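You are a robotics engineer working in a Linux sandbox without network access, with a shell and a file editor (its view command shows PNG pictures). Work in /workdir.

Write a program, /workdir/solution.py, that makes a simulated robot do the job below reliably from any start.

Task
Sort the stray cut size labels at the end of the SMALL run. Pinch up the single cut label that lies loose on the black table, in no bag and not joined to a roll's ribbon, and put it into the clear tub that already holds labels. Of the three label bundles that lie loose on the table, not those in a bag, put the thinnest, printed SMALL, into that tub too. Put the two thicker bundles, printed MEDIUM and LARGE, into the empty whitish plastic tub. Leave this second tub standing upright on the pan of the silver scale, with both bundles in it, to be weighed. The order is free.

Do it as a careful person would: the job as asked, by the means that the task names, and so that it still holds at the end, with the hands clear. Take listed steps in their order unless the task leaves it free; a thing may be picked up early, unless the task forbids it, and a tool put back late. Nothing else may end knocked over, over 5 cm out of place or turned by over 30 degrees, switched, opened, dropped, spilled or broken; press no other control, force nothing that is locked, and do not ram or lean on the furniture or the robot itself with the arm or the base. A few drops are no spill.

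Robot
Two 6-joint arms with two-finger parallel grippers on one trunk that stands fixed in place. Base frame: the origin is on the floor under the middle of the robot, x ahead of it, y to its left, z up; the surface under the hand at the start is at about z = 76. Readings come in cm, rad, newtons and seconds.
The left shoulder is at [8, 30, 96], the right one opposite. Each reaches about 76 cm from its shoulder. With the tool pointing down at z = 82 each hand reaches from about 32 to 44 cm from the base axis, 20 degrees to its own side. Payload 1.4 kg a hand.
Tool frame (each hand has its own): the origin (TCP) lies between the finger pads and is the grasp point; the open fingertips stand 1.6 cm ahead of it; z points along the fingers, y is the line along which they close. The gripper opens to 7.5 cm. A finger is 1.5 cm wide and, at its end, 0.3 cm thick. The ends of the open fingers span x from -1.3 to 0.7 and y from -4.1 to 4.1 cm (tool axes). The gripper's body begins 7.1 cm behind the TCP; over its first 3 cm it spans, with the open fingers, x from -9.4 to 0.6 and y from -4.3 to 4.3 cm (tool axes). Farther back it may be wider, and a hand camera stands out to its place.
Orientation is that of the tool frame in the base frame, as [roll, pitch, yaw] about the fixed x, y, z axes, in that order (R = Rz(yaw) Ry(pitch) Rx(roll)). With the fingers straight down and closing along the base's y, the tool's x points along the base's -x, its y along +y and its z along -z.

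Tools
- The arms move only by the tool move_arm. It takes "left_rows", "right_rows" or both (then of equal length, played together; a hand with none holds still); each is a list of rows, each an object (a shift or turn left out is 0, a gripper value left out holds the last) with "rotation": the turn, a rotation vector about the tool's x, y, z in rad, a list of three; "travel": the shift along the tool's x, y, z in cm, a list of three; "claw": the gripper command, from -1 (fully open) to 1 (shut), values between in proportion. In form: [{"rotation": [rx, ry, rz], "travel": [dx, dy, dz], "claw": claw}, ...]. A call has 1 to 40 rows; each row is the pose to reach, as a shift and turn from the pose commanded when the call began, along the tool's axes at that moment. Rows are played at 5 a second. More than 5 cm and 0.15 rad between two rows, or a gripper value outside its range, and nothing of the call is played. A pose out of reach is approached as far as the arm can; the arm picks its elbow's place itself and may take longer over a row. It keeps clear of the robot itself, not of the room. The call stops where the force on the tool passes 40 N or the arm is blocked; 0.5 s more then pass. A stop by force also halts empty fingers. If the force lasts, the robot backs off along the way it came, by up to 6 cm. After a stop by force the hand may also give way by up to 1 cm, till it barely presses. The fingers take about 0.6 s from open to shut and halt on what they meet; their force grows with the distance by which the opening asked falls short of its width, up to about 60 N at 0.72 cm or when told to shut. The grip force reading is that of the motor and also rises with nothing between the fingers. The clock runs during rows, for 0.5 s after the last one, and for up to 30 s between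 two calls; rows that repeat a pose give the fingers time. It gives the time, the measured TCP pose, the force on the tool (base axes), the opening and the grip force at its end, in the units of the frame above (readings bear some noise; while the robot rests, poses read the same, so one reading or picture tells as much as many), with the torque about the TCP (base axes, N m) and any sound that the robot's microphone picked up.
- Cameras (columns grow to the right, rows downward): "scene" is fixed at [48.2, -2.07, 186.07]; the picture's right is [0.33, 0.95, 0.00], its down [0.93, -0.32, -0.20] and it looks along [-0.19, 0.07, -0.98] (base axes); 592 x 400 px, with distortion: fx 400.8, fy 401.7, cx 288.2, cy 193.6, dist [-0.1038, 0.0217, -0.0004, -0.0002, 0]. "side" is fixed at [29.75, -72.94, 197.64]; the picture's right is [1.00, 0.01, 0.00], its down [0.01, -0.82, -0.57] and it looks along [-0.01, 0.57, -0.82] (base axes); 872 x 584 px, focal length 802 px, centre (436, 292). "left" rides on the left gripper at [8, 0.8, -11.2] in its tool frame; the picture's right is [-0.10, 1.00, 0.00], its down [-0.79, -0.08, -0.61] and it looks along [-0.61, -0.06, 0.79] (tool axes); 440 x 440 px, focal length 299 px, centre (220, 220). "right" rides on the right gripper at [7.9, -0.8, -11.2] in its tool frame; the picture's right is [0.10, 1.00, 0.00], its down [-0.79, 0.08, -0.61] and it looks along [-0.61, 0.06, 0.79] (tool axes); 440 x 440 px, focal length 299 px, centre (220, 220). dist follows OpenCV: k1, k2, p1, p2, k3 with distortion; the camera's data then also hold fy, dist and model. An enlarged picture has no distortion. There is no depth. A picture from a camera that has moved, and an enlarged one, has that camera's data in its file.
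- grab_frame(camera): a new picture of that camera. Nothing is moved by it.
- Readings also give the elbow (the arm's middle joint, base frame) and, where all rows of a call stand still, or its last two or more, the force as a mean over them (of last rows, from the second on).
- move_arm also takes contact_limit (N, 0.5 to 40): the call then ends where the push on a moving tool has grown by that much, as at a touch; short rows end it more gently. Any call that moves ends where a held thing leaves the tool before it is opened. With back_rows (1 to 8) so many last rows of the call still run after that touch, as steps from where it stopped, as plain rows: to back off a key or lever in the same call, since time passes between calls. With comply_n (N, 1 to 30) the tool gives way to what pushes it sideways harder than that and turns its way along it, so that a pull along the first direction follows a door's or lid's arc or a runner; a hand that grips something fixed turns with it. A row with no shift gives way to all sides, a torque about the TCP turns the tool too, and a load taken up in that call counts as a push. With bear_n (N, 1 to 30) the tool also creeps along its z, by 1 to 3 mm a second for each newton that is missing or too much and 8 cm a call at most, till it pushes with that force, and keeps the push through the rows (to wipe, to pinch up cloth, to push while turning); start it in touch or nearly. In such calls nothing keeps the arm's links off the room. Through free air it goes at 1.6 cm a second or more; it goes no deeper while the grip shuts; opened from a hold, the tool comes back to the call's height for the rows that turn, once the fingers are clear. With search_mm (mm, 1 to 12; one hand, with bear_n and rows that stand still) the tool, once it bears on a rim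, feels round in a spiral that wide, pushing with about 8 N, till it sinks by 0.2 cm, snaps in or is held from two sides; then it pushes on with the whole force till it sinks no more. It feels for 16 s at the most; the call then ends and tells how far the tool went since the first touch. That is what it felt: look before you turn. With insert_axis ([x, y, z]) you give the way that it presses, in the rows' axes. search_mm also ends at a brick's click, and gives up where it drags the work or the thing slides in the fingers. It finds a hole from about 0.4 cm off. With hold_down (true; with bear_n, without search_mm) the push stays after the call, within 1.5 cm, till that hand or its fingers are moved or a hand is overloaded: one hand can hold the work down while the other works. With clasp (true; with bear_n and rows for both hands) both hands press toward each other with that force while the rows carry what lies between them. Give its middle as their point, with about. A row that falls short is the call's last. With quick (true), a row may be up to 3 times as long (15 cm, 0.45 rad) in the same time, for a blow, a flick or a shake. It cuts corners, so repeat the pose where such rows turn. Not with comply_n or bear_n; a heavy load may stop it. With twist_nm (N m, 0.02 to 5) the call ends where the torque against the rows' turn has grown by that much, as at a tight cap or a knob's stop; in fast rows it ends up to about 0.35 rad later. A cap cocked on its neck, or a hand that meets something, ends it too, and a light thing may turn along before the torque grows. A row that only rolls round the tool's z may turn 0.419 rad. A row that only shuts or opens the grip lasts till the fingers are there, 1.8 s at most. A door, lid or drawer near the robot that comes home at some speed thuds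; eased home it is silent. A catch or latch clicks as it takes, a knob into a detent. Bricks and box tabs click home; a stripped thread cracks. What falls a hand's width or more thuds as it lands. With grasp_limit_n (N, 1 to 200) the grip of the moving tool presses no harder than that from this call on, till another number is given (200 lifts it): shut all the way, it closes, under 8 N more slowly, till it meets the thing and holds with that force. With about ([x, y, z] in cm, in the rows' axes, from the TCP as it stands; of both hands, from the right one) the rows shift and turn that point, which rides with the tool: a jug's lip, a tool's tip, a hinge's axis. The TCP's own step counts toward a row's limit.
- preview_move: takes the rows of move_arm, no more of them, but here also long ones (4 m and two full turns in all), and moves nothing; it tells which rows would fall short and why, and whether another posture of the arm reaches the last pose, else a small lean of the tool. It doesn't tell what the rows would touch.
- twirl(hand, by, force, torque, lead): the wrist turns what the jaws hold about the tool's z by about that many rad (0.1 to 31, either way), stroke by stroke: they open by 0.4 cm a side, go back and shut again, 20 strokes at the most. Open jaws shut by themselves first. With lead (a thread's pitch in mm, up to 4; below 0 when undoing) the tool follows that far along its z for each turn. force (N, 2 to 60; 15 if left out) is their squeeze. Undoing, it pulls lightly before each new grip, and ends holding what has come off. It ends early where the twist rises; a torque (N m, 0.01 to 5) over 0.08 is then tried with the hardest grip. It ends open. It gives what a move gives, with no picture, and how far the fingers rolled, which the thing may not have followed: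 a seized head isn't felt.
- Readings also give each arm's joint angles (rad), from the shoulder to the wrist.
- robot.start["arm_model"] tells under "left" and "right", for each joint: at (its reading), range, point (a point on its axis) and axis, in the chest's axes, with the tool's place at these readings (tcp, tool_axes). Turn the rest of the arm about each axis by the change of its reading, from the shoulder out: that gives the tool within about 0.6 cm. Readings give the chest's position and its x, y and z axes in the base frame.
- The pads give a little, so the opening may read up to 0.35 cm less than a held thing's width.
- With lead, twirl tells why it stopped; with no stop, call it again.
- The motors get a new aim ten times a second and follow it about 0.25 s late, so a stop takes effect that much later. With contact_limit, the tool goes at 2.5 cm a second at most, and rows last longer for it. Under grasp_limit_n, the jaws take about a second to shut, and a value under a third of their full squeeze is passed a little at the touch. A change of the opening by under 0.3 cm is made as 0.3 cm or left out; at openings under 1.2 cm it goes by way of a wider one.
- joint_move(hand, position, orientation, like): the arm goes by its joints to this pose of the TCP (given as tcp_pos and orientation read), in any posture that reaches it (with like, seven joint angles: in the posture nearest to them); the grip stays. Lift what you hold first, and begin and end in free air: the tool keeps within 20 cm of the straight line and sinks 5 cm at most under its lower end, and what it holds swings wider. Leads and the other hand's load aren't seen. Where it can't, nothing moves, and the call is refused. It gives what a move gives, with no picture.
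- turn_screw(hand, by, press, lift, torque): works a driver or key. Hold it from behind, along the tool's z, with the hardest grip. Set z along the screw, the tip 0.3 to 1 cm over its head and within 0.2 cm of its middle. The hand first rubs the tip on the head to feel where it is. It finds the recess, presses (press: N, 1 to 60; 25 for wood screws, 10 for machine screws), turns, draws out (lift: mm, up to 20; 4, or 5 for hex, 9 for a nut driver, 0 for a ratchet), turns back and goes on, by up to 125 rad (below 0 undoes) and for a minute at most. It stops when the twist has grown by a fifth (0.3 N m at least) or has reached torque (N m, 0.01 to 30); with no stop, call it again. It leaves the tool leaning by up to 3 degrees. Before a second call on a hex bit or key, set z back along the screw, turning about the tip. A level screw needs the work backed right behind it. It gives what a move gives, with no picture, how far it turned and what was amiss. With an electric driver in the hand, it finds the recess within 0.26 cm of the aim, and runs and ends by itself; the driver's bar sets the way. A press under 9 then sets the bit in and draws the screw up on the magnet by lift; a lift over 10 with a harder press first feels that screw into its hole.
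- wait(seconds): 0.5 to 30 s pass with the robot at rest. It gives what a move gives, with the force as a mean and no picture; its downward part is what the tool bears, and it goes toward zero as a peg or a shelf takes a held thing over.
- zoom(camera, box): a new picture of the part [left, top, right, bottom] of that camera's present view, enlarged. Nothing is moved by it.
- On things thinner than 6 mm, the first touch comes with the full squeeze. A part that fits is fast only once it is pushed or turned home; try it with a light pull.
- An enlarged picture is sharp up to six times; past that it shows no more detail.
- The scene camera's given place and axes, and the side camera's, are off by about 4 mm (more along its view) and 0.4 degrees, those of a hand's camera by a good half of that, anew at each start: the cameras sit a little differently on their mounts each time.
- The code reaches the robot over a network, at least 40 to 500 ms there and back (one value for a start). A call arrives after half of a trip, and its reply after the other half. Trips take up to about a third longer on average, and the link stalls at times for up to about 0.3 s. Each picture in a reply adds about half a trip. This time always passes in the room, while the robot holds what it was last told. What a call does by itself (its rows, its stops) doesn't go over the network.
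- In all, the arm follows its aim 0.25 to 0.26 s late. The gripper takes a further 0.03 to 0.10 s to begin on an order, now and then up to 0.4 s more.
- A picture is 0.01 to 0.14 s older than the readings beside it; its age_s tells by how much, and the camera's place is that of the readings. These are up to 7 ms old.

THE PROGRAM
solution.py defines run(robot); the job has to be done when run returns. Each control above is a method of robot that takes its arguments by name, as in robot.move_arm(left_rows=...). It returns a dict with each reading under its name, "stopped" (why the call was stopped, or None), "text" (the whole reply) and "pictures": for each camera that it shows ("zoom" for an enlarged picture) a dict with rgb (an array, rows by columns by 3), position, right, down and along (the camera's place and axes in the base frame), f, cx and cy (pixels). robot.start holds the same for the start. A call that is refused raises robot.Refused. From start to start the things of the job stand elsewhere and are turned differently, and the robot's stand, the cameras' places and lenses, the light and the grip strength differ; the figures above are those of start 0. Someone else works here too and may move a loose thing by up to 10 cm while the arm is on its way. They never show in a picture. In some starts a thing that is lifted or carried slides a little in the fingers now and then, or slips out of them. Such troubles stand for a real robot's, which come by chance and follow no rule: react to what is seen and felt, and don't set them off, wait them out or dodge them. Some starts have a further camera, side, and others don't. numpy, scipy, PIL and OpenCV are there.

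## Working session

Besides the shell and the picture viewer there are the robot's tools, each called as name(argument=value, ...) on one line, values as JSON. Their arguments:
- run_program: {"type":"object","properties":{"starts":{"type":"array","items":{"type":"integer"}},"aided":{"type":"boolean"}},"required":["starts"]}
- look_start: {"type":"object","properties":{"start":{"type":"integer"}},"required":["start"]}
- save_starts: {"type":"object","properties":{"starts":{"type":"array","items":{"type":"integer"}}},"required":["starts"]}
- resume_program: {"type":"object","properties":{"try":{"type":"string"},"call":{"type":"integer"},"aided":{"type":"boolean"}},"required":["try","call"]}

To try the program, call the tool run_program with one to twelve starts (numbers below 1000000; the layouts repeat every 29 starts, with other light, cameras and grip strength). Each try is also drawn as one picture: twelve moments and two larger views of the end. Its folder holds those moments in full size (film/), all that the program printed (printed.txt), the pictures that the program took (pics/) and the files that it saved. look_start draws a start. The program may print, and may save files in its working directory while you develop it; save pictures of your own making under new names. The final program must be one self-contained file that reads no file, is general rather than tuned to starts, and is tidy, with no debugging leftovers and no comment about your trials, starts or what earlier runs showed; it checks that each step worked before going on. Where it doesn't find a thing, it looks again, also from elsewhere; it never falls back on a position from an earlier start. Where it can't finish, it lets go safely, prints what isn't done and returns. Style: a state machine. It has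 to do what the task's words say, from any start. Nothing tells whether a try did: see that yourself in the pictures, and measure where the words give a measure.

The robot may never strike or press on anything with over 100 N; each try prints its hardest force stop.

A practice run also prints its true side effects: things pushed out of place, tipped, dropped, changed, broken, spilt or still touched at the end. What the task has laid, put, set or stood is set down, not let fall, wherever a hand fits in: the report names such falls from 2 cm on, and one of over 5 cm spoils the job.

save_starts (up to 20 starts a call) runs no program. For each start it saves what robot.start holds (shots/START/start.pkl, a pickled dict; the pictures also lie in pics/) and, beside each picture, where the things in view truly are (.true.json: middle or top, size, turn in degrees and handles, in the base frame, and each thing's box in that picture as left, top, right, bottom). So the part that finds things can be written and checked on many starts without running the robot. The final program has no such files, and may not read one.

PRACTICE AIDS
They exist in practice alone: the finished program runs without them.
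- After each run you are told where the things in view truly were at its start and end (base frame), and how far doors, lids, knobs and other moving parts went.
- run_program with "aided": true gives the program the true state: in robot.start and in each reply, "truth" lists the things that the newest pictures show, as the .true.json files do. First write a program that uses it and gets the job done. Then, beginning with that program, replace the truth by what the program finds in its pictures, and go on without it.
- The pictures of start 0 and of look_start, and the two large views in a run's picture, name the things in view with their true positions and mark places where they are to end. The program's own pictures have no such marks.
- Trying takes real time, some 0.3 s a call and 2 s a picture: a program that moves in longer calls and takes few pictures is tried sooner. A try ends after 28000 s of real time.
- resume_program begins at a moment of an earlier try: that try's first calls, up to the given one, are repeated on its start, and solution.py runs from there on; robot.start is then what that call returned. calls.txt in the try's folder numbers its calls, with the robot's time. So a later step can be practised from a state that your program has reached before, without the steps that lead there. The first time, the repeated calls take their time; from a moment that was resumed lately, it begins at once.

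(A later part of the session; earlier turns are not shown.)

```bash
cd /workdir && cat src/p1*.py src/p2*.py
```

```text
import copy
import itertools
from collections import Counter, namedtuple

import cv2
import numpy as np
from scipy import ndimage
from scipy.linalg import block_diag
from scipy.spatial.transform import Rotation

def log(*a): print(*a, file=open("log.txt", "a"))  # BUILD: drop
def truth(reply, keys=("single", "bundle", "tub")): return " ".join(t["name"].replace("bundle of ", "")[:9] + str(t["centre"]).replace(" ", "") + str(t.get("tilt") or "") for t in reply.get("truth", []) if any(k in t["name"] for k in keys))  # BUILD: drop
UP = np.array([0.0, 0.0, 1.0])
TABLE = 76.0
LABEL_LENGTH, LABEL_WIDTH, LABEL_THICKNESS = 5.6, 3.5, 0.03
BAR_FROM, BAR_TO, BAR_HALF = 0.33, 1.05, 1.58
TUB_HEIGHT, TUB_RIM, TUB_BORE, TUB_FOOT, TUB_LIP = 11.8, 7.28, 6.89, 6.3, 0.35


def turn(vector):
    """Rotation matrix of a rotation vector."""
    return cv2.Rodrigues(np.asarray(vector, float))[0]


def turn_vector(matrix):
    return Rotation.from_matrix(matrix).as_rotvec()


def heading(angle):
    return np.array([np.cos(angle), np.sin(angle), 0.0])


def wrap(angle):
    return (angle + np.pi) % (2 * np.pi) - np.pi


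def finger_corners(opening, side):
    """The outlines of a finger's inner and outer face in the tool frame."""
    profile = [(0.7, 1.6, 0.35), (-1.3, 1.6, 0.35), (-5.7, -4.0, 1.8), (-9.4, -5.9, 2.4),
               (-9.4, -7.0, 2.4), (0.7, -7.0, 2.4), (0.7, -5.9, 2.4)]
    return np.array([[(x, side * (opening / 2 + outer * thick), z) for x, z, thick in profile] for outer in (0, 1)])


class View:
    """A picture and its camera. A hand camera's view also knows the tool that carries it."""

    def __init__(self, picture, camera=None, tool=None, opening=None):
        self.camera = camera
        self.rgb = picture["rgb"].astype(np.float32)
        self.grey = self.rgb.mean(axis=2)
        self.position = np.array(picture["position"], float)
        self.axes = np.array([picture["right"], picture["down"], picture["along"]], float)
        self.focal = np.array([picture["f"], picture.get("fy", picture["f"])], float)
        self.centre = np.array([picture["cx"], picture["cy"]], float) - 0.5
        self.distortion = picture.get("dist")
        self.tool, self.opening = tool, opening
        self.read = self.position, self.axes
        self.open = np.ones(self.grey.shape, np.uint8)
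        if tool is not None:
            self.mask_fingers()

    def mask_fingers(self):
        tcp, axes = self.tool
        body = np.array([(x, y, z) for x in (0.7, -9.4) for y in (-7, 7) for z in (-6.3, -11)])
        for part in (finger_corners(self.opening, -1), finger_corners(self.opening, 1), body):
            outline = cv2.convexHull(self.project(tcp + part.reshape(-1, 3) @ axes.T).astype(np.int32))
            cv2.fillConvexPoly(self.open, outline, 0)
        self.open = cv2.erode(self.open, np.ones((9, 9), np.uint8))

    def correct(self, error):
        """Puts the camera where it is if the hand is turned by error[:3] and higher by error[3] than read."""
        tcp, rotation = self.tool[0], turn(error[:3])
        self.position = tcp + error[3] * UP + rotation @ (self.read[0] - tcp)
        self.axes = self.read[1] @ rotation.T

    def project(self, points):
        local = (np.asarray(points, float) - self.position) @ self.axes.T
        flat = local[..., :2] / np.maximum(local[..., 2:], 0.5)
        if self.distortion is not None:
            k1, k2, p1, p2 = self.distortion[:4]
            x, y = flat[..., 0], flat[..., 1]
            r2 = x * x + y * y
            gain = 1 + k1 * r2 + k2 * r2 * r2
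            flat = np.stack([x * gain + 2 * p1 * x * y + p2 * (r2 + 2 * x * x),
                             y * gain + p1 * (r2 + 2 * y * y) + 2 * p2 * x * y], axis=-1)
        return flat * self.focal + self.centre

    def sample(self, image, pixels, outside=0):
        pixels = pixels.astype(np.float32)
        grid = pixels if pixels.ndim == 3 else pixels[None]
        values = cv2.remap(image, grid, None, cv2.INTER_LINEAR, borderValue=outside)
        return values if pixels.ndim == 3 else values[0]

    def sees(self, pixels):
        return self.sample(self.open, pixels) > 0

    def pixel_size(self, point):
        return np.linalg.norm(point - self.position) / self.focal[0]
from p1_geometry import *  # BUILD: drop

THICKNESS = {"SMALL": 1.6, "MEDIUM": 2.4, "LARGE": 3.2}
SCALE_LENGTH, SCALE_WIDTH, SCALE_HEIGHT, PAN_OFFSET = 21.9, 16.8, 1.8, 1.9
ROLL_RADIUS, ROLL_CORE, ROLL_HEIGHT = 5.6, 1.7, 10.5


def line_edge(start, end, bright, level=1.0, step=0.25):
    """Samples of a straight edge: u, v, level (0 foot, 1 top) and the way to its bright side."""
    start, end = np.array(start, float), np.array(end, float)
    share = np.linspace(0.08, 0.92, max(2, int(np.linalg.norm(end - start) / step)))[:, None]
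    return np.hstack([start + (end - start) * share, np.tile([level, *bright], (len(share), 1))])


def ring_edge(radius, outward):
    angle = np.linspace(0, 2 * np.pi, int(radius * 16), endpoint=False)
    spoke = np.column_stack([np.cos(angle), np.sin(angle)])
    return np.column_stack([radius * spoke, np.ones(len(angle)), outward * spoke])


class Thing:
    """An upright thing. Its pose is x, y, yaw, height and the level that it stands on."""

    def __init__(self, xy, yaw, height, level=TABLE):
        self.pose = np.array([xy[0], xy[1], yaw, height, level], float)
        self.slack = np.array([5.0, 5.0, 0.5, 0.001, 0.001])
        self.match = self.support = 0.0
        self.roughness = 0.08

    xy = property(lambda self: self.pose[:2].copy())
    yaw = property(lambda self: self.pose[2])
    height = property(lambda self: self.pose[3])
    level = property(lambda self: self.pose[4])
    top = property(lambda self: np.append(self.xy, self.level + self.height))

    def place(self, local):
        """Base-frame points of (u, v, share of the height)."""
        local = np.asarray(local, float)
        cos, sin = np.cos(self.yaw), np.sin(self.yaw)
        u, v, share = local[..., 0], local[..., 1], local[..., 2]
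        return np.stack([self.pose[0] + u * cos - v * sin, self.pose[1] + u * sin + v * cos,
                         self.level + share * self.height], axis=-1)

    def distance(self, other):
        return np.linalg.norm(self.xy - other.xy)

    def resize(self, eye, height, level):
        """Gives it another height and level, keeping its top on the same line of sight."""
        sight = self.top - eye
        self.pose[:2] += sight[:2] * (level + height - self.top[2]) / sight[2]
        self.pose[3:] = height, level

    def box_clearance(self, points, length, width):
        local = np.abs((points - self.top) @ turn(self.yaw * UP))
        return np.max([local[:, 0] - length / 2, local[:, 1] - width / 2, points[:, 2] - self.top[2]], axis=0)


class Tub(Thing):
    def __init__(self, xy, level=TABLE):
        super().__init__(xy, 0.0, TUB_HEIGHT, level)
        self.slack[2] = 0.001

    def edges(self, eye=None):
        """Both sides of the rim's lip: the lower edge where a side faces the eye, else the upper one."""
        edges = np.vstack([ring_edge(TUB_RIM, -1), ring_edge(TUB_BORE, 1)])
        if eye is not None:
            edges[((eye[:2] - self.xy - edges[:, :2]) * edges[:, 3:]).sum(axis=1) > 0, 2] += TUB_LIP / self.height
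        return edges

    def search(self, view):
        return search_outline(view, [self], self.xy, 24)[0]

    def beyond_wall(self, points):
        """How far each point is outside the middle of the wall, and how far above the rim."""
        wall = np.interp(points[:, 2], (self.level, self.top[2]), (TUB_FOOT, TUB_BORE + 0.2))
        return np.linalg.norm(points[:, :2] - self.xy, axis=1) - wall, points[:, 2] - self.top[2]

    def clearance(self, points):
        across, above = self.beyond_wall(points)
        return np.maximum(across - 0.2, above)

    def wall_clearance(self, points):
        across, above = self.beyond_wall(points)
        return np.hypot(across, np.maximum(above, 0)) - 0.2


class Roll(Thing):
    def __init__(self, xy):
        super().__init__(xy, 0.0, ROLL_HEIGHT)

    def edges(self, eye=None):
        return np.vstack([ring_edge(ROLL_RADIUS, -1)] + 3 * [ring_edge(ROLL_CORE, 1)])

    def clearance(self, points):
        across = np.linalg.norm(points[:, :2] - self.xy, axis=1) - ROLL_RADIUS
        return np.maximum(across, points[:, 2] - self.top[2]) - 0.3


class Scale(Thing):
    """Its yaw points from the display toward the pan."""

    def __init__(self, xy, yaw=0.0):
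        super().__init__(xy, yaw, SCALE_HEIGHT)

    @property
    def pan(self):
        return self.place([PAN_OFFSET, 0, 1])

    def clearance(self, points):
        return self.box_clearance(points, SCALE_LENGTH, SCALE_WIDTH)

    def edges(self, eye=None):
        a, b = SCALE_LENGTH / 2, SCALE_WIDTH / 2
        return np.vstack([edge for s in (-1, 1) for edge in (
            line_edge((s * a, 1 - b), (s * a, b - 1), (-s, 0), step=0.5),
            line_edge((1 - a, s * b), (a - 1, s * b), (0, -s), step=0.5))])


class Stack(Thing):
    """A label or a bundle of them. Its yaw points to the end with the dark bar."""

    def __init__(self, xy, yaw, height, level=TABLE, length=LABEL_LENGTH, width=LABEL_WIDTH, printed=True):
        super().__init__(xy, yaw, height, level)
        self.length, self.width, self.printed = length, width, printed
        self.roughness = 0.15 if height > 0.5 else 0.03
        self.free_end = -1

    def corners(self):
        a, b = self.length / 2, self.width / 2
        return np.array([(a, -b), (a, b), (-a, b), (-a, -b)])

    def clearance(self, points):
        return self.box_clearance(points, self.length, self.width)

    def edges(self, eye):
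        """The outline as seen from the eye, and the dark bar."""
        eye = (turn(-self.yaw * UP) @ (eye - self.top))[:2]
        corners, edges = self.corners(), []
        for k, normal in enumerate(np.array([(1, 0), (0, 1), (-1, 0), (0, -1)])):
            faces_eye = (eye - corners[k]) @ normal > 0
            edges.append(line_edge(corners[k], corners[(k + 1) % 4], -normal, 0.0 if faces_eye else 1.0))
        if self.printed:
            edges.append(line_edge((BAR_TO, -BAR_HALF), (BAR_TO, BAR_HALF), (1, 0)))
            edges += [line_edge((BAR_FROM, s * BAR_HALF), (BAR_TO, s * BAR_HALF), (0, s)) for s in (-1, 1)]
        return np.vstack(edges)

    def search(self, view):
        return search_stacks(view, self, self.xy, 15, yaws=self.yaw + np.radians(np.arange(-12, 13, 4)))[0]

    def sketch(self, eye, step):
        """How it looks in a top view at the height of its top: picture and mask."""
        fine = step / 3
        half = 3 * int(np.ceil((4.2 + self.height * 0.5) / step)) + 1
        canvas = np.zeros((2 * half + 1, 2 * half + 1), np.float32)

        def paint(corners, tone, shift=(0, 0)):
            flat = corners @ turn(self.yaw * UP)[:2, :2].T
            points = np.vstack([flat, flat + shift]) / fine + half
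            cv2.fillConvexPoly(canvas, cv2.convexHull(np.round(points).astype(np.int32)), tone)

        sight = eye - self.top
        paint(self.corners(), 0.6, sight[:2] * self.height / (sight[2] + self.height))
        paint(self.corners(), 1.0)
        if self.printed:
            paint(np.array([(u, v) for u in (BAR_FROM, BAR_TO) for v in (-BAR_HALF, BAR_HALF)]), 0.25)
        size = len(canvas) // 3
        picture = cv2.resize(canvas, (size, size), interpolation=cv2.INTER_AREA)
        return picture, ndimage.distance_transform_edt(picture < 0.1) * step < 0.65


class TopView:
    """A view resampled onto a level plane: columns run along x, rows along y."""

    def __init__(self, view, centre, size, z, step):
        xs, ys = (c + np.arange(-int(s / 2 / step), int(s / 2 / step) + 1) * step
                  for c, s in zip(centre, np.broadcast_to(size, 2)))
        self.xy = np.stack(np.meshgrid(xs, ys), axis=-1)
        self.step = step
        pixels = view.project(np.dstack([self.xy, np.full(self.xy.shape[:2], z)]))
        coarser = step / view.pixel_size(np.array([centre[0], centre[1], z]))
        rgb = cv2.GaussianBlur(view.rgb, (0, 0), 0.4 * coarser) if coarser > 1.2 else view.rgb
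        self.rgb = view.sample(rgb, pixels)
        self.grey = self.rgb.mean(axis=2)
        self.seen = cv2.erode(view.sees(pixels).astype(np.uint8), np.ones((5, 5), np.uint8)).astype(np.float32)

    @staticmethod
    def correlate(image, kernel):
        return cv2.filter2D(image, -1, kernel.astype(np.float32), borderType=cv2.BORDER_CONSTANT)

    def edge_match(self, things):
        """For each thing, the share of its edges that the picture bears out at each place."""
        rgb = cv2.GaussianBlur(self.rgb, (0, 0), 0.7)
        slope = np.gradient(rgb, axis=1) + 1j * np.gradient(rgb, axis=0)
        field = (slope ** 2).sum(axis=2) / ((np.abs(slope) ** 2).sum(axis=2) + 25) * self.seen
        for thing in things:
            edges = thing.edges()
            cells = (thing.place(edges[:, :3])[:, :2] - thing.xy) / self.step
            half = int(np.abs(cells).max()) + 4
            column, row = np.round(cells + half).astype(int).T
            doubled = 2 * (np.arctan2(edges[:, 4], edges[:, 3]) + thing.yaw)
            kernels = np.zeros((3, 2 * half + 1, 2 * half + 1), np.float32)
            for kernel, weight in zip(kernels, (np.cos(doubled), np.sin(doubled), 1.0)):
                np.add.at(kernel, (row, column), weight / len(edges))
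            cos, sin, count = (cv2.GaussianBlur(kernel, (0, 0), 0.7) for kernel in kernels)
            hits = self.correlate(field.real.astype(np.float32), cos) + self.correlate(field.imag.astype(np.float32), sin)
            yield hits / np.maximum(self.correlate(self.seen, count), 0.7)

    def sketch_match(self, stacks, eye):
        """For each stack, the normalised correlation of its sketch with the picture at each place."""
        grey = self.grey * self.seen
        for stack in stacks:
            picture, mask = stack.sketch(eye, self.step)
            picture = (picture - picture[mask].mean()) * mask
            count = np.maximum(self.correlate(self.seen, mask), 1)
            mean = self.correlate(grey, mask) / count
            spread = np.maximum(self.correlate(grey * grey, mask) - count * mean ** 2, 150 * count)
            product = self.correlate(grey, picture) - mean * self.correlate(self.seen, picture)
            yield product / np.sqrt(spread * (picture ** 2).sum())

    def best(self, things, matches, count, apart):
        """Copies of the things at the best-matching places, best first."""
        matches = np.array(list(matches))
        which, score = matches.argmax(axis=0), matches.max(axis=0)
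        found = []
        for _ in range(count):
            cell = np.unravel_index(score.argmax(), score.shape)
            thing = copy.deepcopy(things[which[cell]])
            thing.pose[:2], thing.match = self.xy[cell], float(score[cell])
            found.append(thing)
            score[np.linalg.norm(self.xy - thing.xy, axis=2) < apart] = -1
        return found


def find_edges(view, thing, edges, reach):
    """Looks across each edge for a rise in brightness: (in view, found, pixel, normal)."""
    local, bright = edges[:, :3], np.column_stack([edges[:, 3:], np.zeros(len(edges))])
    pixels = view.project(thing.place(local))
    along = view.project(thing.place(local + 0.05 * np.cross(UP, bright))) - pixels
    along /= np.linalg.norm(along, axis=1, keepdims=True) + 1e-9
    normal = along[:, ::-1] * [-1, 1]
    normal *= np.sign(((view.project(thing.place(local + 0.05 * bright)) - pixels) * normal).sum(1))[:, None]
    offsets = np.arange(-reach - 1.5, reach + 1.6, 0.5)
    probes = pixels[:, None] + offsets[:, None] * normal[:, None]
    profile = sum(view.sample(view.grey, probes + k * along[:, None]) for k in (-1.5, 0, 1.5)) / 3
    rise, offsets = 2 * ndimage.gaussian_filter1d(profile, 1.5, axis=1, order=1)[:, 3:-3], offsets[3:-3]
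    peak = np.clip((rise * np.exp(-0.5 * (offsets / reach) ** 2)).argmax(axis=1), 1, len(offsets) - 2)
    before, at, after = (rise[np.arange(len(peak)), peak + k] for k in (-1, 0, 1))
    shift = offsets[peak] + 0.5 * np.clip(0.5 * (before - after) / np.minimum(before - 2 * at + after, -1e-6), -1, 1)
    visible = view.sees(probes).all(axis=1)
    return visible, visible & (at > 2.5), pixels + normal * shift[:, None], normal


def fit(view, thing, reach, error=None, covariance=None):
    """Moves the thing till its edges lie on those of the picture, searching `reach` cm around them.

    Given the hand's pose error and its covariance, these are refined too and returned.
    thing.support becomes the share of its edges that fit.
    """
    start = thing.pose.copy() if error is None else np.concatenate([thing.pose, error])
    prior = np.diag(thing.slack ** -2.0)
    if error is not None:
        prior = block_diag(prior, np.linalg.inv(covariance))
    values, pixel = start.copy(), view.pixel_size(thing.top)
    tolerance = max(1.0, 0.08 / pixel)

    def apply(state):
        thing.pose = state[:5].copy()
        if error is not None:
            view.correct(state[5:])

    for span in np.geomspace(max(reach / pixel, 2.5 * tolerance), 2.5 * tolerance, 7):
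        apply(values)
        noise = max(0.6, thing.roughness / pixel, 0.2 * span)
        edges = thing.edges(view.position)
        _, found, pixels, normal = find_edges(view, thing, edges, span)

        def misfit(state):
            apply(state)
            return ((view.project(thing.place(edges[found, :3])) - pixels[found]) * normal[found]).sum(axis=1)

        residual = misfit(values)
        jacobian = np.column_stack([(misfit(values + step) - residual) / 1e-4 for step in 1e-4 * np.eye(len(values))])
        change = np.zeros(len(values))
        for _ in range(4):
            weight = 1 / noise ** 2 / (1 + ((residual + jacobian @ change) / (0.3 * span)) ** 2)
            information = jacobian.T @ (jacobian * weight[:, None]) + prior
            change = -np.linalg.solve(information, jacobian.T @ (weight * residual) + prior @ (values - start))
        values = values + change
    apply(values)
    edges = thing.edges(view.position)
    visible, found, pixels, _ = find_edges(view, thing, edges, 2.5 * tolerance)
    close = np.linalg.norm(view.project(thing.place(edges[:, :3])) - pixels, axis=1) < 1.5 * tolerance
    thing.support = (found & close).sum() / max(visible.sum(), 0.6 * len(edges))
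    return values[5:], np.linalg.inv(information)[5:, 5:]


def fit_from_afar(view, thing, reach):
    """A fit that allows for the camera being nearer or farther than it is said to be."""
    level, slack = thing.level, thing.slack[4]
    thing.slack[4] = 1.0
    fit(view, thing, reach)
    thing.slack[4] = slack
    thing.resize(view.position, thing.height, level)


def patch(view, thing, us, vs, share=1.0):
    """The picture's colours on a grid of the thing's own coordinates: rows along u, columns along v."""
    v, u = np.meshgrid(vs, us)
    return view.sample(view.rgb, view.project(thing.place(np.dstack([u, v, np.full(u.shape, share)]))))


def read_word(view, stack):
    """How well each size word matches the print on the stack's dark bar."""
    step = 0.035
    bar = patch(view, stack, np.arange(1.17, 0.22, -step), np.arange(1.3, -1.3, -step)).mean(axis=2)
    scores = {}
    for word, height in (("SMALL", 0.40), ("MEDIUM", 0.34), ("LARGE", 0.40)):
        canvas = np.zeros((80, 400), np.uint8)
        cv2.putText(canvas, word, (10, 60), cv2.FONT_HERSHEY_SIMPLEX, 2, 255, 7)
        x, y, w, h = cv2.boundingRect(canvas)
        scores[word] = 0.0
        for width in (1.68, 1.76, 1.84):
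            letters = cv2.resize(canvas[y:y + h, x:x + w].astype(np.float32),
                                 (round(width / step), round(height / step)), interpolation=cv2.INTER_AREA)
            letters = cv2.GaussianBlur(np.pad(letters, 1), (0, 0), 0.9)
            scores[word] = max(scores[word], float(cv2.matchTemplate(bar, letters, cv2.TM_CCOEFF_NORMED).max()))
    return scores


def band_redness(view, stack):
    """How much redder than the rest the reddest stripe across the stack's middle is."""
    stripes = np.median(patch(view, stack, np.arange(-0.9, 0.9, 0.04), np.linspace(-0.4, 0.4, 21) * stack.width), axis=1)
    white = np.percentile(stripes, 70, axis=0) + 1
    return float((stripes[:, 0] / white[0] - (stripes[:, 1:] / white[1:]).mean(axis=1)).max())


def dark_surround(view, stack):
    """The share of the stack's outline that has bare black table beside it."""
    edges = stack.edges(view.position)
    edges = edges[(np.abs(edges[:, 0]) > stack.length / 2 - 0.01) | (np.abs(edges[:, 1]) > stack.width / 2 - 0.01)]
    beside = view.project(stack.place(np.column_stack([edges[:, :2] - 0.7 * edges[:, 3:], edges[:, 2]])))
    white = np.median(patch(view, stack, np.linspace(-2.4, 0, 9), np.linspace(-0.4, 0.4, 9) * stack.width))
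    return float((view.sample(view.grey, beside) < 0.4 * white).mean())


def free_end(view, stack):
    """The end of the stack, 1 or -1, that has more bare table before it."""
    us, vs = np.linspace(0.4, 2, 9) + stack.length / 2, np.linspace(-1.8, 1.8, 19)
    return min((-1, 1), key=lambda end: patch(view, stack, end * us, vs).mean())


def clutter(view, tub):
    """How much fine pattern shows on the tub's floor."""
    grid = np.arange(-3.5, 3.5, 0.1)
    floor = patch(view, tub, grid, grid, 0.04).mean(axis=2)
    return float(np.median(np.abs(cv2.GaussianBlur(floor, (0, 0), 1) - cv2.GaussianBlur(floor, (0, 0), 4))))


def face_display(view, scale):
    """Turns the scale so that the end with the display and the button lies behind. Returns their contrast."""
    display = np.vstack([line_edge((-8.55 + 1.2 * s, -3), (-8.55 + 1.2 * s, 3), (s, 0)) for s in (-1, 1)]
                        + [line_edge((-9.75, 3 * s), (-7.35, 3 * s), (0, s)) for s in (-1, 1)])
    button = ring_edge(1.0, 1) + [-8.5, -5.5, 0, 0, 0]
    contrast = []
    for end in (np.array([1, 1, 1]), np.array([-1, -1, 1])):
        contrast.append(0.0)
        for edges in (display, button):
            across = np.column_stack([0.35 * edges[:, 3:], np.zeros(len(edges))])
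            inside, outside = (view.sample(view.grey, view.project(scale.place(end * (edges[:, :3] + s * across))))
                               for s in (-1, 1))
            contrast[-1] += abs(np.median(inside - outside))
    if contrast[1] > contrast[0]:
        scale.pose[2] += np.pi
    return max(contrast)


def search_stacks(view, model, centre, size, count=1, step=0.12, yaws=None):
    """The places and turns where a stack like the model shows best."""
    models = []
    for yaw in np.radians(np.arange(0, 360 if model.printed else 180, 10)) if yaws is None else yaws:
        models.append(copy.deepcopy(model))
        models[-1].pose[:3] = centre[0], centre[1], yaw
    top = TopView(view, centre, size, model.top[2], step)
    return top.best(models, top.sketch_match(models, view.position), count, 3.0)


def search_outline(view, models, centre, size, count=1, step=0.2):
    """The places where the edges of one of the models show best."""
    top = TopView(view, centre, size, models[0].top[2], step)
    return top.best(models, top.edge_match(models), count, 8.0)
```

```bash
cd /workdir && cat src/p3*.py src/p4*.py
```

```text
from p2_vision import *  # BUILD: drop

POINTING_DOWN = np.diag([-1.0, 1.0, -1.0])
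FULL_OPENING = 7.5
FINGERTIP = np.array([-0.3, 0.0, 1.6])
TRAVEL_HEIGHT = 96.0


def attitude(yaw, pitch=0.0, roll=0.0):
    """Tool axes: down and turned by yaw. Pitch lowers the camera's side, roll leans the jaws sideways."""
    return turn(yaw * UP) @ turn([0, -pitch, 0]) @ turn([roll, 0, 0]) @ POINTING_DOWN


def behind(axes):
    """The level direction from the fingers toward the hand's camera."""
    return np.append(axes[:2, 0] / np.linalg.norm(axes[:2, 0]), 0)


def claw(opening):
    return float(np.clip(1 - 2 * opening / FULL_OPENING, -1, 1))


class Setback(Exception):
    """A step did not work out as it should."""


class Kinematics:
    """The six moving joints of one arm, from the robot's own model of it."""

    JOINTS = [0, 1, 3, 4, 5, 6]

    def __init__(self, model, chest):
        self.rest, self.limits, self.points, self.axes = (
            np.array(model[key], float)[self.JOINTS] for key in ("at", "range", "point", "axis"))
        self.points += chest
        self.limits[2, 0] = 0.45
        self.tcp = np.array(model["tcp"]) + chest
        self.tool = Rotation.from_matrix(np.array(model["tool_axes"]).T).as_matrix()

    def azimuth(self, position):
        return np.arctan2(position[1] - self.points[0, 1], position[0] - self.points[0, 0])

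    def forward(self, angles):
        rotation, shift, axes, points = np.eye(3), np.zeros(3), [], []
        for axis, point, change in zip(self.axes, self.points, angles - self.rest):
            axes.append(rotation @ axis)
            points.append(rotation @ point + shift)
            rotation = rotation @ turn(axis * change)
            shift = points[-1] - rotation @ point
        position, axes = rotation @ self.tcp + shift, np.array(axes)
        return position, rotation @ self.tool, np.vstack([np.cross(axes, position - points).T, 20 * axes.T])

    def margin(self, position, axes):
        """The least room that any joint has left at this pose; negative if it is out of reach."""
        azimuth = self.azimuth(position)
        angles = np.array([azimuth * self.axes[0, 2], 0.3, 1.8, 0.9, 1.57, 0.0])
        angles[5] = wrap(np.arctan2(-axes[0, 1], axes[1, 1]) - azimuth) * np.sign(self.axes[5, 2])
        for _ in range(25):
            reached, reached_axes, jacobian = self.forward(angles)
            miss = np.concatenate([position - reached, 20 * cv2.Rodrigues(axes @ reached_axes.T)[0].ravel()])
            if np.abs(miss).max() < 0.05:
                return min((angles - self.limits[:, 0]).min(), (self.limits[:, 1] - angles).min())
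            step = jacobian.T @ np.linalg.solve(jacobian @ jacobian.T + 0.5 * np.eye(6), miss)
            angles += step * min(1.0, 0.5 / np.abs(step).max())
        return -1.0


class Arm:
    """One arm. Poses given to it and by it are true ones: the error of its readings is allowed for."""

    def __init__(self, robot, name):
        self.robot, self.name = robot, name
        self.kinematics = Kinematics(robot.start["arm_model"][name], np.array(robot.start["chest position"]))
        self.reply = robot.start
        self.error = np.zeros(4)
        self.covariance = None
        self.doubt()

    def reading(self, key):
        return self.reply[f"{self.name}_{key}"]

    @property
    def opening(self):
        return self.reading("opening")

    def read_pose(self):
        return np.array(self.reading("tcp_pos")), Rotation.from_euler("xyz", self.reading("orientation")).as_matrix()

    def error_frame(self, position):
        """The pose error swings round with the arm; this takes it into the base frame."""
        return block_diag(turn(self.kinematics.azimuth(position) * UP), 1.0)

    def pose(self):
        position, axes = self.read_pose()
        error = self.error_frame(position) @ self.error
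        return position + error[3] * UP, turn(error[:3]) @ axes

    def as_read(self, position, axes):
        error = self.error_frame(position) @ self.error
        return position - error[3] * UP, turn(-error[:3]) @ axes

    def tip(self):
        position, axes = self.pose()
        return position + axes @ FINGERTIP

    def reaches(self, position, axes, room=0.05):
        return self.kinematics.margin(*self.as_read(position, axes)) > room

    def eased(self, position, axes):
        """The axes, leaning outward as far as the wrist needs to reach the position."""
        across = heading(self.kinematics.azimuth(position) - np.pi / 2)
        for lean in np.arange(0, 0.8, 0.04):
            if self.reaches(position, turn(lean * across) @ axes):
                return turn(lean * across) @ axes
        return axes

    def lean_and_yaw(self, position, axes):
        lean = np.cross(-UP, axes[:, 2])
        lean *= np.arccos(np.clip(-axes[2, 2], -1, 1)) / (np.linalg.norm(lean) + 1e-9)
        level = turn(-lean) @ axes
        azimuth = self.kinematics.azimuth(position)
        return np.append(lean[:2], azimuth + wrap(np.arctan2(-level[0, 1], level[1, 1]) - azimuth))

    def rows(self, position, axes, pace):
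        """Rows of a straight, smoothly started and ended move, at about `pace` cm a row."""
        here, here_axes = self.pose()
        first, last = self.lean_and_yaw(here, here_axes), self.lean_and_yaw(position, axes)
        read, read_axes = self.read_pose()
        count = max(np.linalg.norm(position - here) / pace, np.linalg.norm(last - first) / 0.1)
        share = np.linspace(0, 1, int(count) + 3)[1:]
        rows, before = [], (np.zeros(3), np.zeros(3))
        for s in share - 0.1 * np.sin(2 * np.pi * share) / 2:
            point, angles = here + s * (position - here), first + s * (last - first)
            point, facing = self.as_read(point, self.eased(point, turn([*angles[:2], 0]) @ attitude(angles[2])))
            shift, spin = read_axes.T @ (point - read), Rotation.from_matrix(read_axes.T @ facing)
            step = Rotation.from_rotvec(before[1]).inv() * spin
            parts = int(max(step.magnitude() / 0.14, np.linalg.norm(shift - before[0]) / 4.8)) + 1
            for part in np.arange(1, parts + 1) / parts:
                rotation = Rotation.from_rotvec(before[1]) * Rotation.from_rotvec(part * step.as_rotvec())
                rows.append({"travel": (before[0] + part * (shift - before[0])).tolist(),
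                             "rotation": rotation.as_rotvec().tolist()})
            before = shift, spin.as_rotvec()
        return rows

    def play(self, rows, **options):
        before = self.read_pose()[0]
        self.reply = self.robot.move_arm(**{f"{self.name}_rows": rows}, **options)
        moved = np.linalg.norm(self.read_pose()[0] - before)
        self.covariance += np.diag([0.003, 0.003, 0.002, 0.06]) ** 2 * min(moved, 25.0)
        if self.reply["stopped"]: log("   stop", self.name, self.tip().round(1), self.reading("ft_force"), self.opening, self.reply["stopped"][:170])  # BUILD: drop
        return self.reply["stopped"]

    def move(self, position, axes, pace=3.0, within=np.inf, **options):
        """Moves there, then corrects what the soft joints left till it is `within` cm. Returns why it stopped."""
        for _ in range(5):
            rows = self.rows(position, axes, pace)
            stopped = self.play(rows[:40], **options)
            if stopped:
                return stopped
            here, here_axes = self.pose()
            askew = np.linalg.norm(turn_vector(here_axes.T @ self.eased(position, axes)))
            if len(rows) <= 40 and max(np.linalg.norm(here - position), 7 * askew) < within:
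                break
        return None

    def go(self, position, axes, **options):
        """A move through free air."""
        stopped = self.move(position, axes, **options)
        if stopped:
            raise Setback(f"the {self.name} arm {stopped}")

    def feel(self, position, axes, within=0.35):
        """Moves there slowly, giving up where something is in the way. Returns how far short it is."""
        short = np.inf
        for _ in range(4):
            self.move(position, axes, pace=1.5, contact_limit=16)
            before, short = short, np.linalg.norm(self.pose()[0] - position)
            if short > within: log('   feel', (self.pose()[0] - position).round(2), self.reading('ft_force'), self.reading('joint angles'), self.reply['text'][:0])  # BUILD: drop
            if short < within or before - short < 0.15:
                break
        return short

    def shift(self, offset, **options):
        position, axes = self.pose()
        self.go(position + offset, axes, **options)

    def rise(self):
        """Draws the hand straight up, above everything on the table."""
        below = TRAVEL_HEIGHT - self.pose()[0][2]
        if below > 1.0:
            self.shift(below * UP, pace=2.0, within=1.0)

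    def travel(self, position, axes):
        self.rise()
        self.go(position, axes, within=1.5)

    def park(self):
        """Swings the arm out of the scene camera's way."""
        side = 1 if self.name == "left" else -1
        position = np.array([20.0, 54.0 * side, 99.0])
        if np.linalg.norm(self.pose()[0] - position) > 3:
            self.travel(position, attitude(1.05 * side, 0.17))

    def grip(self, opening, **options):
        return self.play([{"claw": claw(opening)}] * 3, **options)

    def look(self):
        reply = self.robot.grab_frame(camera=self.name)
        if truth(reply): log("     T", truth(reply))  # BUILD: drop
        view = View(reply["pictures"][self.name], self.name, self.read_pose(), self.opening)
        view.correct(self.error_frame(view.tool[0]) @ self.error)
        return view

    def doubt(self):
        """Forgets how sure the error of the readings was."""
        self.covariance = np.diag([0.06, 0.06, 0.03, 0.7]) ** 2

    @property
    def in_doubt(self):
        return self.covariance[0, 0] > 0.05 ** 2

    def sight(self, thing, tolerance, least_support):
        """The thing as this hand sees it, if it is about where expected. This also teaches the readings' error."""
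        view = self.look()
        frame = self.error_frame(view.tool[0])
        error, covariance = frame @ self.error, frame @ self.covariance @ frame.T
        spread = np.sqrt(np.diag(covariance))
        guesses = [np.zeros(4)]
        if self.in_doubt:
            steps = itertools.product(np.linspace(-1.6, 1.6, 5), np.linspace(-1.6, 1.6, 5), [0], (-1.2, 0, 1.2))
            guesses = sorted(np.array(list(steps)), key=np.linalg.norm)
        fits = []
        for guess, searching in [(guesses[0], False)] + [(guess, True) for guess in guesses]:
            view.correct(error + guess * spread)
            seen = thing.search(view) if searching else copy.deepcopy(thing)
            found = fit(view, seen, 0.8, error + guess * spread, covariance)
            if np.linalg.norm(found[0][:3]) < 0.2 and abs(found[0][3]) < 2.2:
                fits.append((seen, *found))
                if seen.support > 0.88:
                    break
        if not fits:
            return None
        seen, error, covariance = max(fits, key=lambda entry: entry[0].support)
        log("  sight", type(thing).__name__, seen.pose[:3].round(2).tolist(), "n", len(fits), "s %.2f" % seen.support, np.degrees(error[:2]).round(1), error[3].round(2), self.tip().round(1))  # BUILD: drop
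        if seen.support < least_support or seen.distance(thing) > tolerance:
            return None
        self.error, self.covariance = frame.T @ error, frame.T @ covariance @ frame
        return seen
from p3_arm import *  # BUILD: drop

Grasp = namedtuple("Grasp", "spin pitch roll shift opening")
Entry = namedtuple("Entry", "offset axes height")
Carry = namedtuple("Carry", "bearing side pitch spin")


def along_outline(corners):
    """Closely spaced points on the closed line through the corners."""
    corners = np.asarray(corners, float)
    return np.vstack([np.linspace(a, b, 2 + int(np.linalg.norm(b - a) / 0.35))
                      for a, b in zip(corners, np.roll(corners, -1, axis=0))])


def box_outline(xs, ys, zs):
    loop = ((0, 0), (0, 1), (1, 1), (1, 0))
    faces = [[(x, ys[i], zs[k]) for i, k in loop] for x in xs] + [[(xs[i], y, zs[k]) for i, k in loop] for y in ys]
    return np.vstack([along_outline(face) for face in faces])


def hand_outline(opening):
    """Points on the fingers, body, camera and wrist, in the tool frame."""
    fingers = [along_outline(face) for side in (-1, 1) for face in finger_corners(opening, side)]
    boxes = [box_outline((-9.4, 0.6), (-4.3, 4.3), (-7.1, -9)), box_outline((-9.4, -7.4), (-1.4, 1.4), (-9, -11)),
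             box_outline((-1.5, 8), (-1.6, 1.6), (-11.5, -12.5)), box_outline((7.1, 10.3), (-2.4, 2.4), (-10.4, -13.6))]
    wrist = [2.9 * heading(angle) + [-4.4, 0, z] for angle in np.arange(0, 6.2, 0.3) for z in np.arange(-20, -9, 1.0)]
    return np.vstack(fingers + boxes + [wrist])


def room(points, obstacles):
    """The least clearance of the points from the obstacles and from the robot's own stand."""
    stand = np.maximum(points[:, 0] - 16, points[:, 2] - 90)
    return min(gaps.min() for gaps in [stand] + [thing.clearance(points) for thing in obstacles])


def span(stack, spin):
    """The stack's size between the jaws."""
    return stack.length if abs(np.sin(spin)) > 0.5 else stack.width


def grasp_pose(stack, grasp):
    """The pose in which the pads close on the stack's sides, and how much of its height they cover."""
    axes = attitude(stack.yaw + grasp.spin, grasp.pitch, grasp.roll)
    lowest_corner = abs(axes[2, 0]) + abs(axes[2, 1]) * grasp.opening / 2
    tip = max(stack.height - 2.0, lowest_corner - 0.1)
    cover = stack.height - tip - abs(axes[2, 1]) * span(stack, grasp.spin) / 2
    depth = max(stack.height - tip, 0) / 2
    middle = stack.place([0, 0, 0]) + (tip + depth) * UP + grasp.shift * heading(stack.yaw)
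    return middle - axes @ (FINGERTIP + depth / axes[2, 2] * UP), axes, cover


def backed_off(position, axes, height):
    """The point behind the position, along the fingers, that lies higher by so much."""
    return position + axes[:, 2] * height / axes[2, 2]


def grasp_choices(stack):
    if stack.height < 0.5:
        return [Grasp(side * np.pi / 2, pitch, 0, 0.85 * stack.free_end, 5.3) for side in (-1, 1) for pitch in (0, 0.14)]
    leans = itertools.product(np.radians([-10, 0, 10, 20, 30]), np.radians([-21, -14, -7, 0, 7, 14, 21]))
    return [Grasp(spin, pitch, roll, shift, opening)
            for (pitch, roll), spin in itertools.product(leans, np.arange(4) * np.pi / 2)
            for shift in ((0, -1, 1) if span(stack, spin + np.pi / 2) > 5 else (0,))
            for opening in {min(span(stack, spin) + play, 7.3) for play in (1.8, 2.9)}]


def plan_grasp(arm, stack, obstacles):
    """The best reachable grasp, chiefly by the room around the hand on its way in: (merit, grasp)."""
    outlines, rated = {}, []
    obstacles = [thing for thing in obstacles if thing.distance(stack) < 25]
    for grasp in grasp_choices(stack):
        position, axes, cover = grasp_pose(stack, grasp)
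        twist = abs(wrap(stack.yaw + grasp.spin - arm.kinematics.azimuth(position)))
        if twist > 2.1 or (cover < 0.7 and stack.height > 0.5):
            continue
        if grasp.opening not in outlines:
            outlines[grasp.opening] = hand_outline(grasp.opening)
        points = position + outlines[grasp.opening] @ axes.T
        gap = min(room(backed_off(points, axes, height), obstacles) for height in (0, 2, 4.5, 8))
        width = span(stack, grasp.spin)
        merit = min(gap, 1.3) + min(gap, 0.5) + 0.15 * (grasp.opening - width) + 0.5 * min(cover, 1.3)
        cost = 1.3 * abs(grasp.pitch - 0.05 * stack.height) + 2 * abs(grasp.roll) + 0.25 * abs(grasp.shift)
        if gap > -0.3:
            rated.append((merit - cost - 0.1 * twist - (1.0 if width > 5 else 0), grasp))
    for merit, grasp in sorted(rated, reverse=True):
        position, axes, _ = grasp_pose(stack, grasp)
        if all(arm.reaches(backed_off(position, axes, height), axes, 0.08) for height in (0, 7)):
            return merit, grasp
    return -np.inf, None


def plan_entry(arm, tub, floor, load, opening, obstacles):
    """The pose, relative to the tub, that brings the load (points in the tool frame) nearest to rest on the floor."""
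    hand = np.vstack([hand_outline(opening), load])
    azimuth, rated = arm.kinematics.azimuth(tub.top), []
    for swing, pitch, ahead in itertools.product((0, -0.4, 0.4), np.radians(np.arange(14, 39, 3)), np.arange(-0.5, 2.1, 0.5)):
        axes = attitude(azimuth + swing, pitch)
        position = tub.top + ahead * heading(azimuth + swing) - axes @ FINGERTIP
        points, load_heights = position + hand @ axes.T, (position + load @ axes.T)[:, 2]
        sink, deepest = 4.0, load_heights.min() - floor
        while sink < deepest and tub.wall_clearance(points - (sink + 0.2) * UP).min() > 0.5:
            sink = min(sink + 0.2, deepest)
        if room(points - sink * UP, obstacles) > 0.7:
            cost = load_heights.mean() - sink + 0.25 * abs(ahead) + abs(swing) + abs(pitch - 0.42)
            rated.append((cost, Entry(position - sink * UP - tub.top, axes, load_heights.mean() - sink - floor)))
    for _, entry in sorted(rated, key=lambda pair: pair[0]):
        position = tub.top + entry.offset
        if all(arm.reaches(np.append(position[:2], z), entry.axes) for z in (position[2], tub.top[2] + 1)):
            return entry
    return None


def rim_pose(tub, bearing, side, pitch):
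    """The pose that pinches the tub's wall at that bearing from its middle."""
    taper = np.arctan((TUB_BORE + 0.2 - TUB_FOOT) / TUB_HEIGHT)
    axes = turn(taper * heading(bearing + np.pi / 2)) @ attitude(bearing + side * np.pi / 2, pitch)
    return tub.top + TUB_BORE * heading(bearing) - 1.3 * UP, axes


def plan_carry(arm, tub, goal, obstacles):
    """Bearing, side and pitch of a rim pinch, and the tub's turn on its way, that the arm reaches at both ends."""
    hand, rated = hand_outline(3.6), []
    for bearing, side, pitch in itertools.product(np.radians(np.arange(0, 360, 15)), (-1, 1), np.radians([10, 18, 26, 34])):
        position, axes = rim_pose(tub, bearing, side, pitch)
        if abs(wrap(bearing + side * np.pi / 2 - arm.kinematics.azimuth(position))) > 1.7:
            continue
        if room(position + hand @ axes.T, obstacles) < 1.0 or not arm.reaches(position + 4.5 * UP, axes, 0.15):
            continue
        for spin in (0, -0.35, 0.35):
            position, axes = rim_pose(goal, bearing + spin, side, pitch)
            margin = arm.kinematics.margin(position + 2.5 * UP, axes)
            if margin > 0.03:
                rated.append((min(margin, 0.35) - 0.5 * abs(pitch - 0.32) - 0.2 * abs(spin), Carry(bearing, side, pitch, spin)))
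    return max(rated)[1] if rated else None
```

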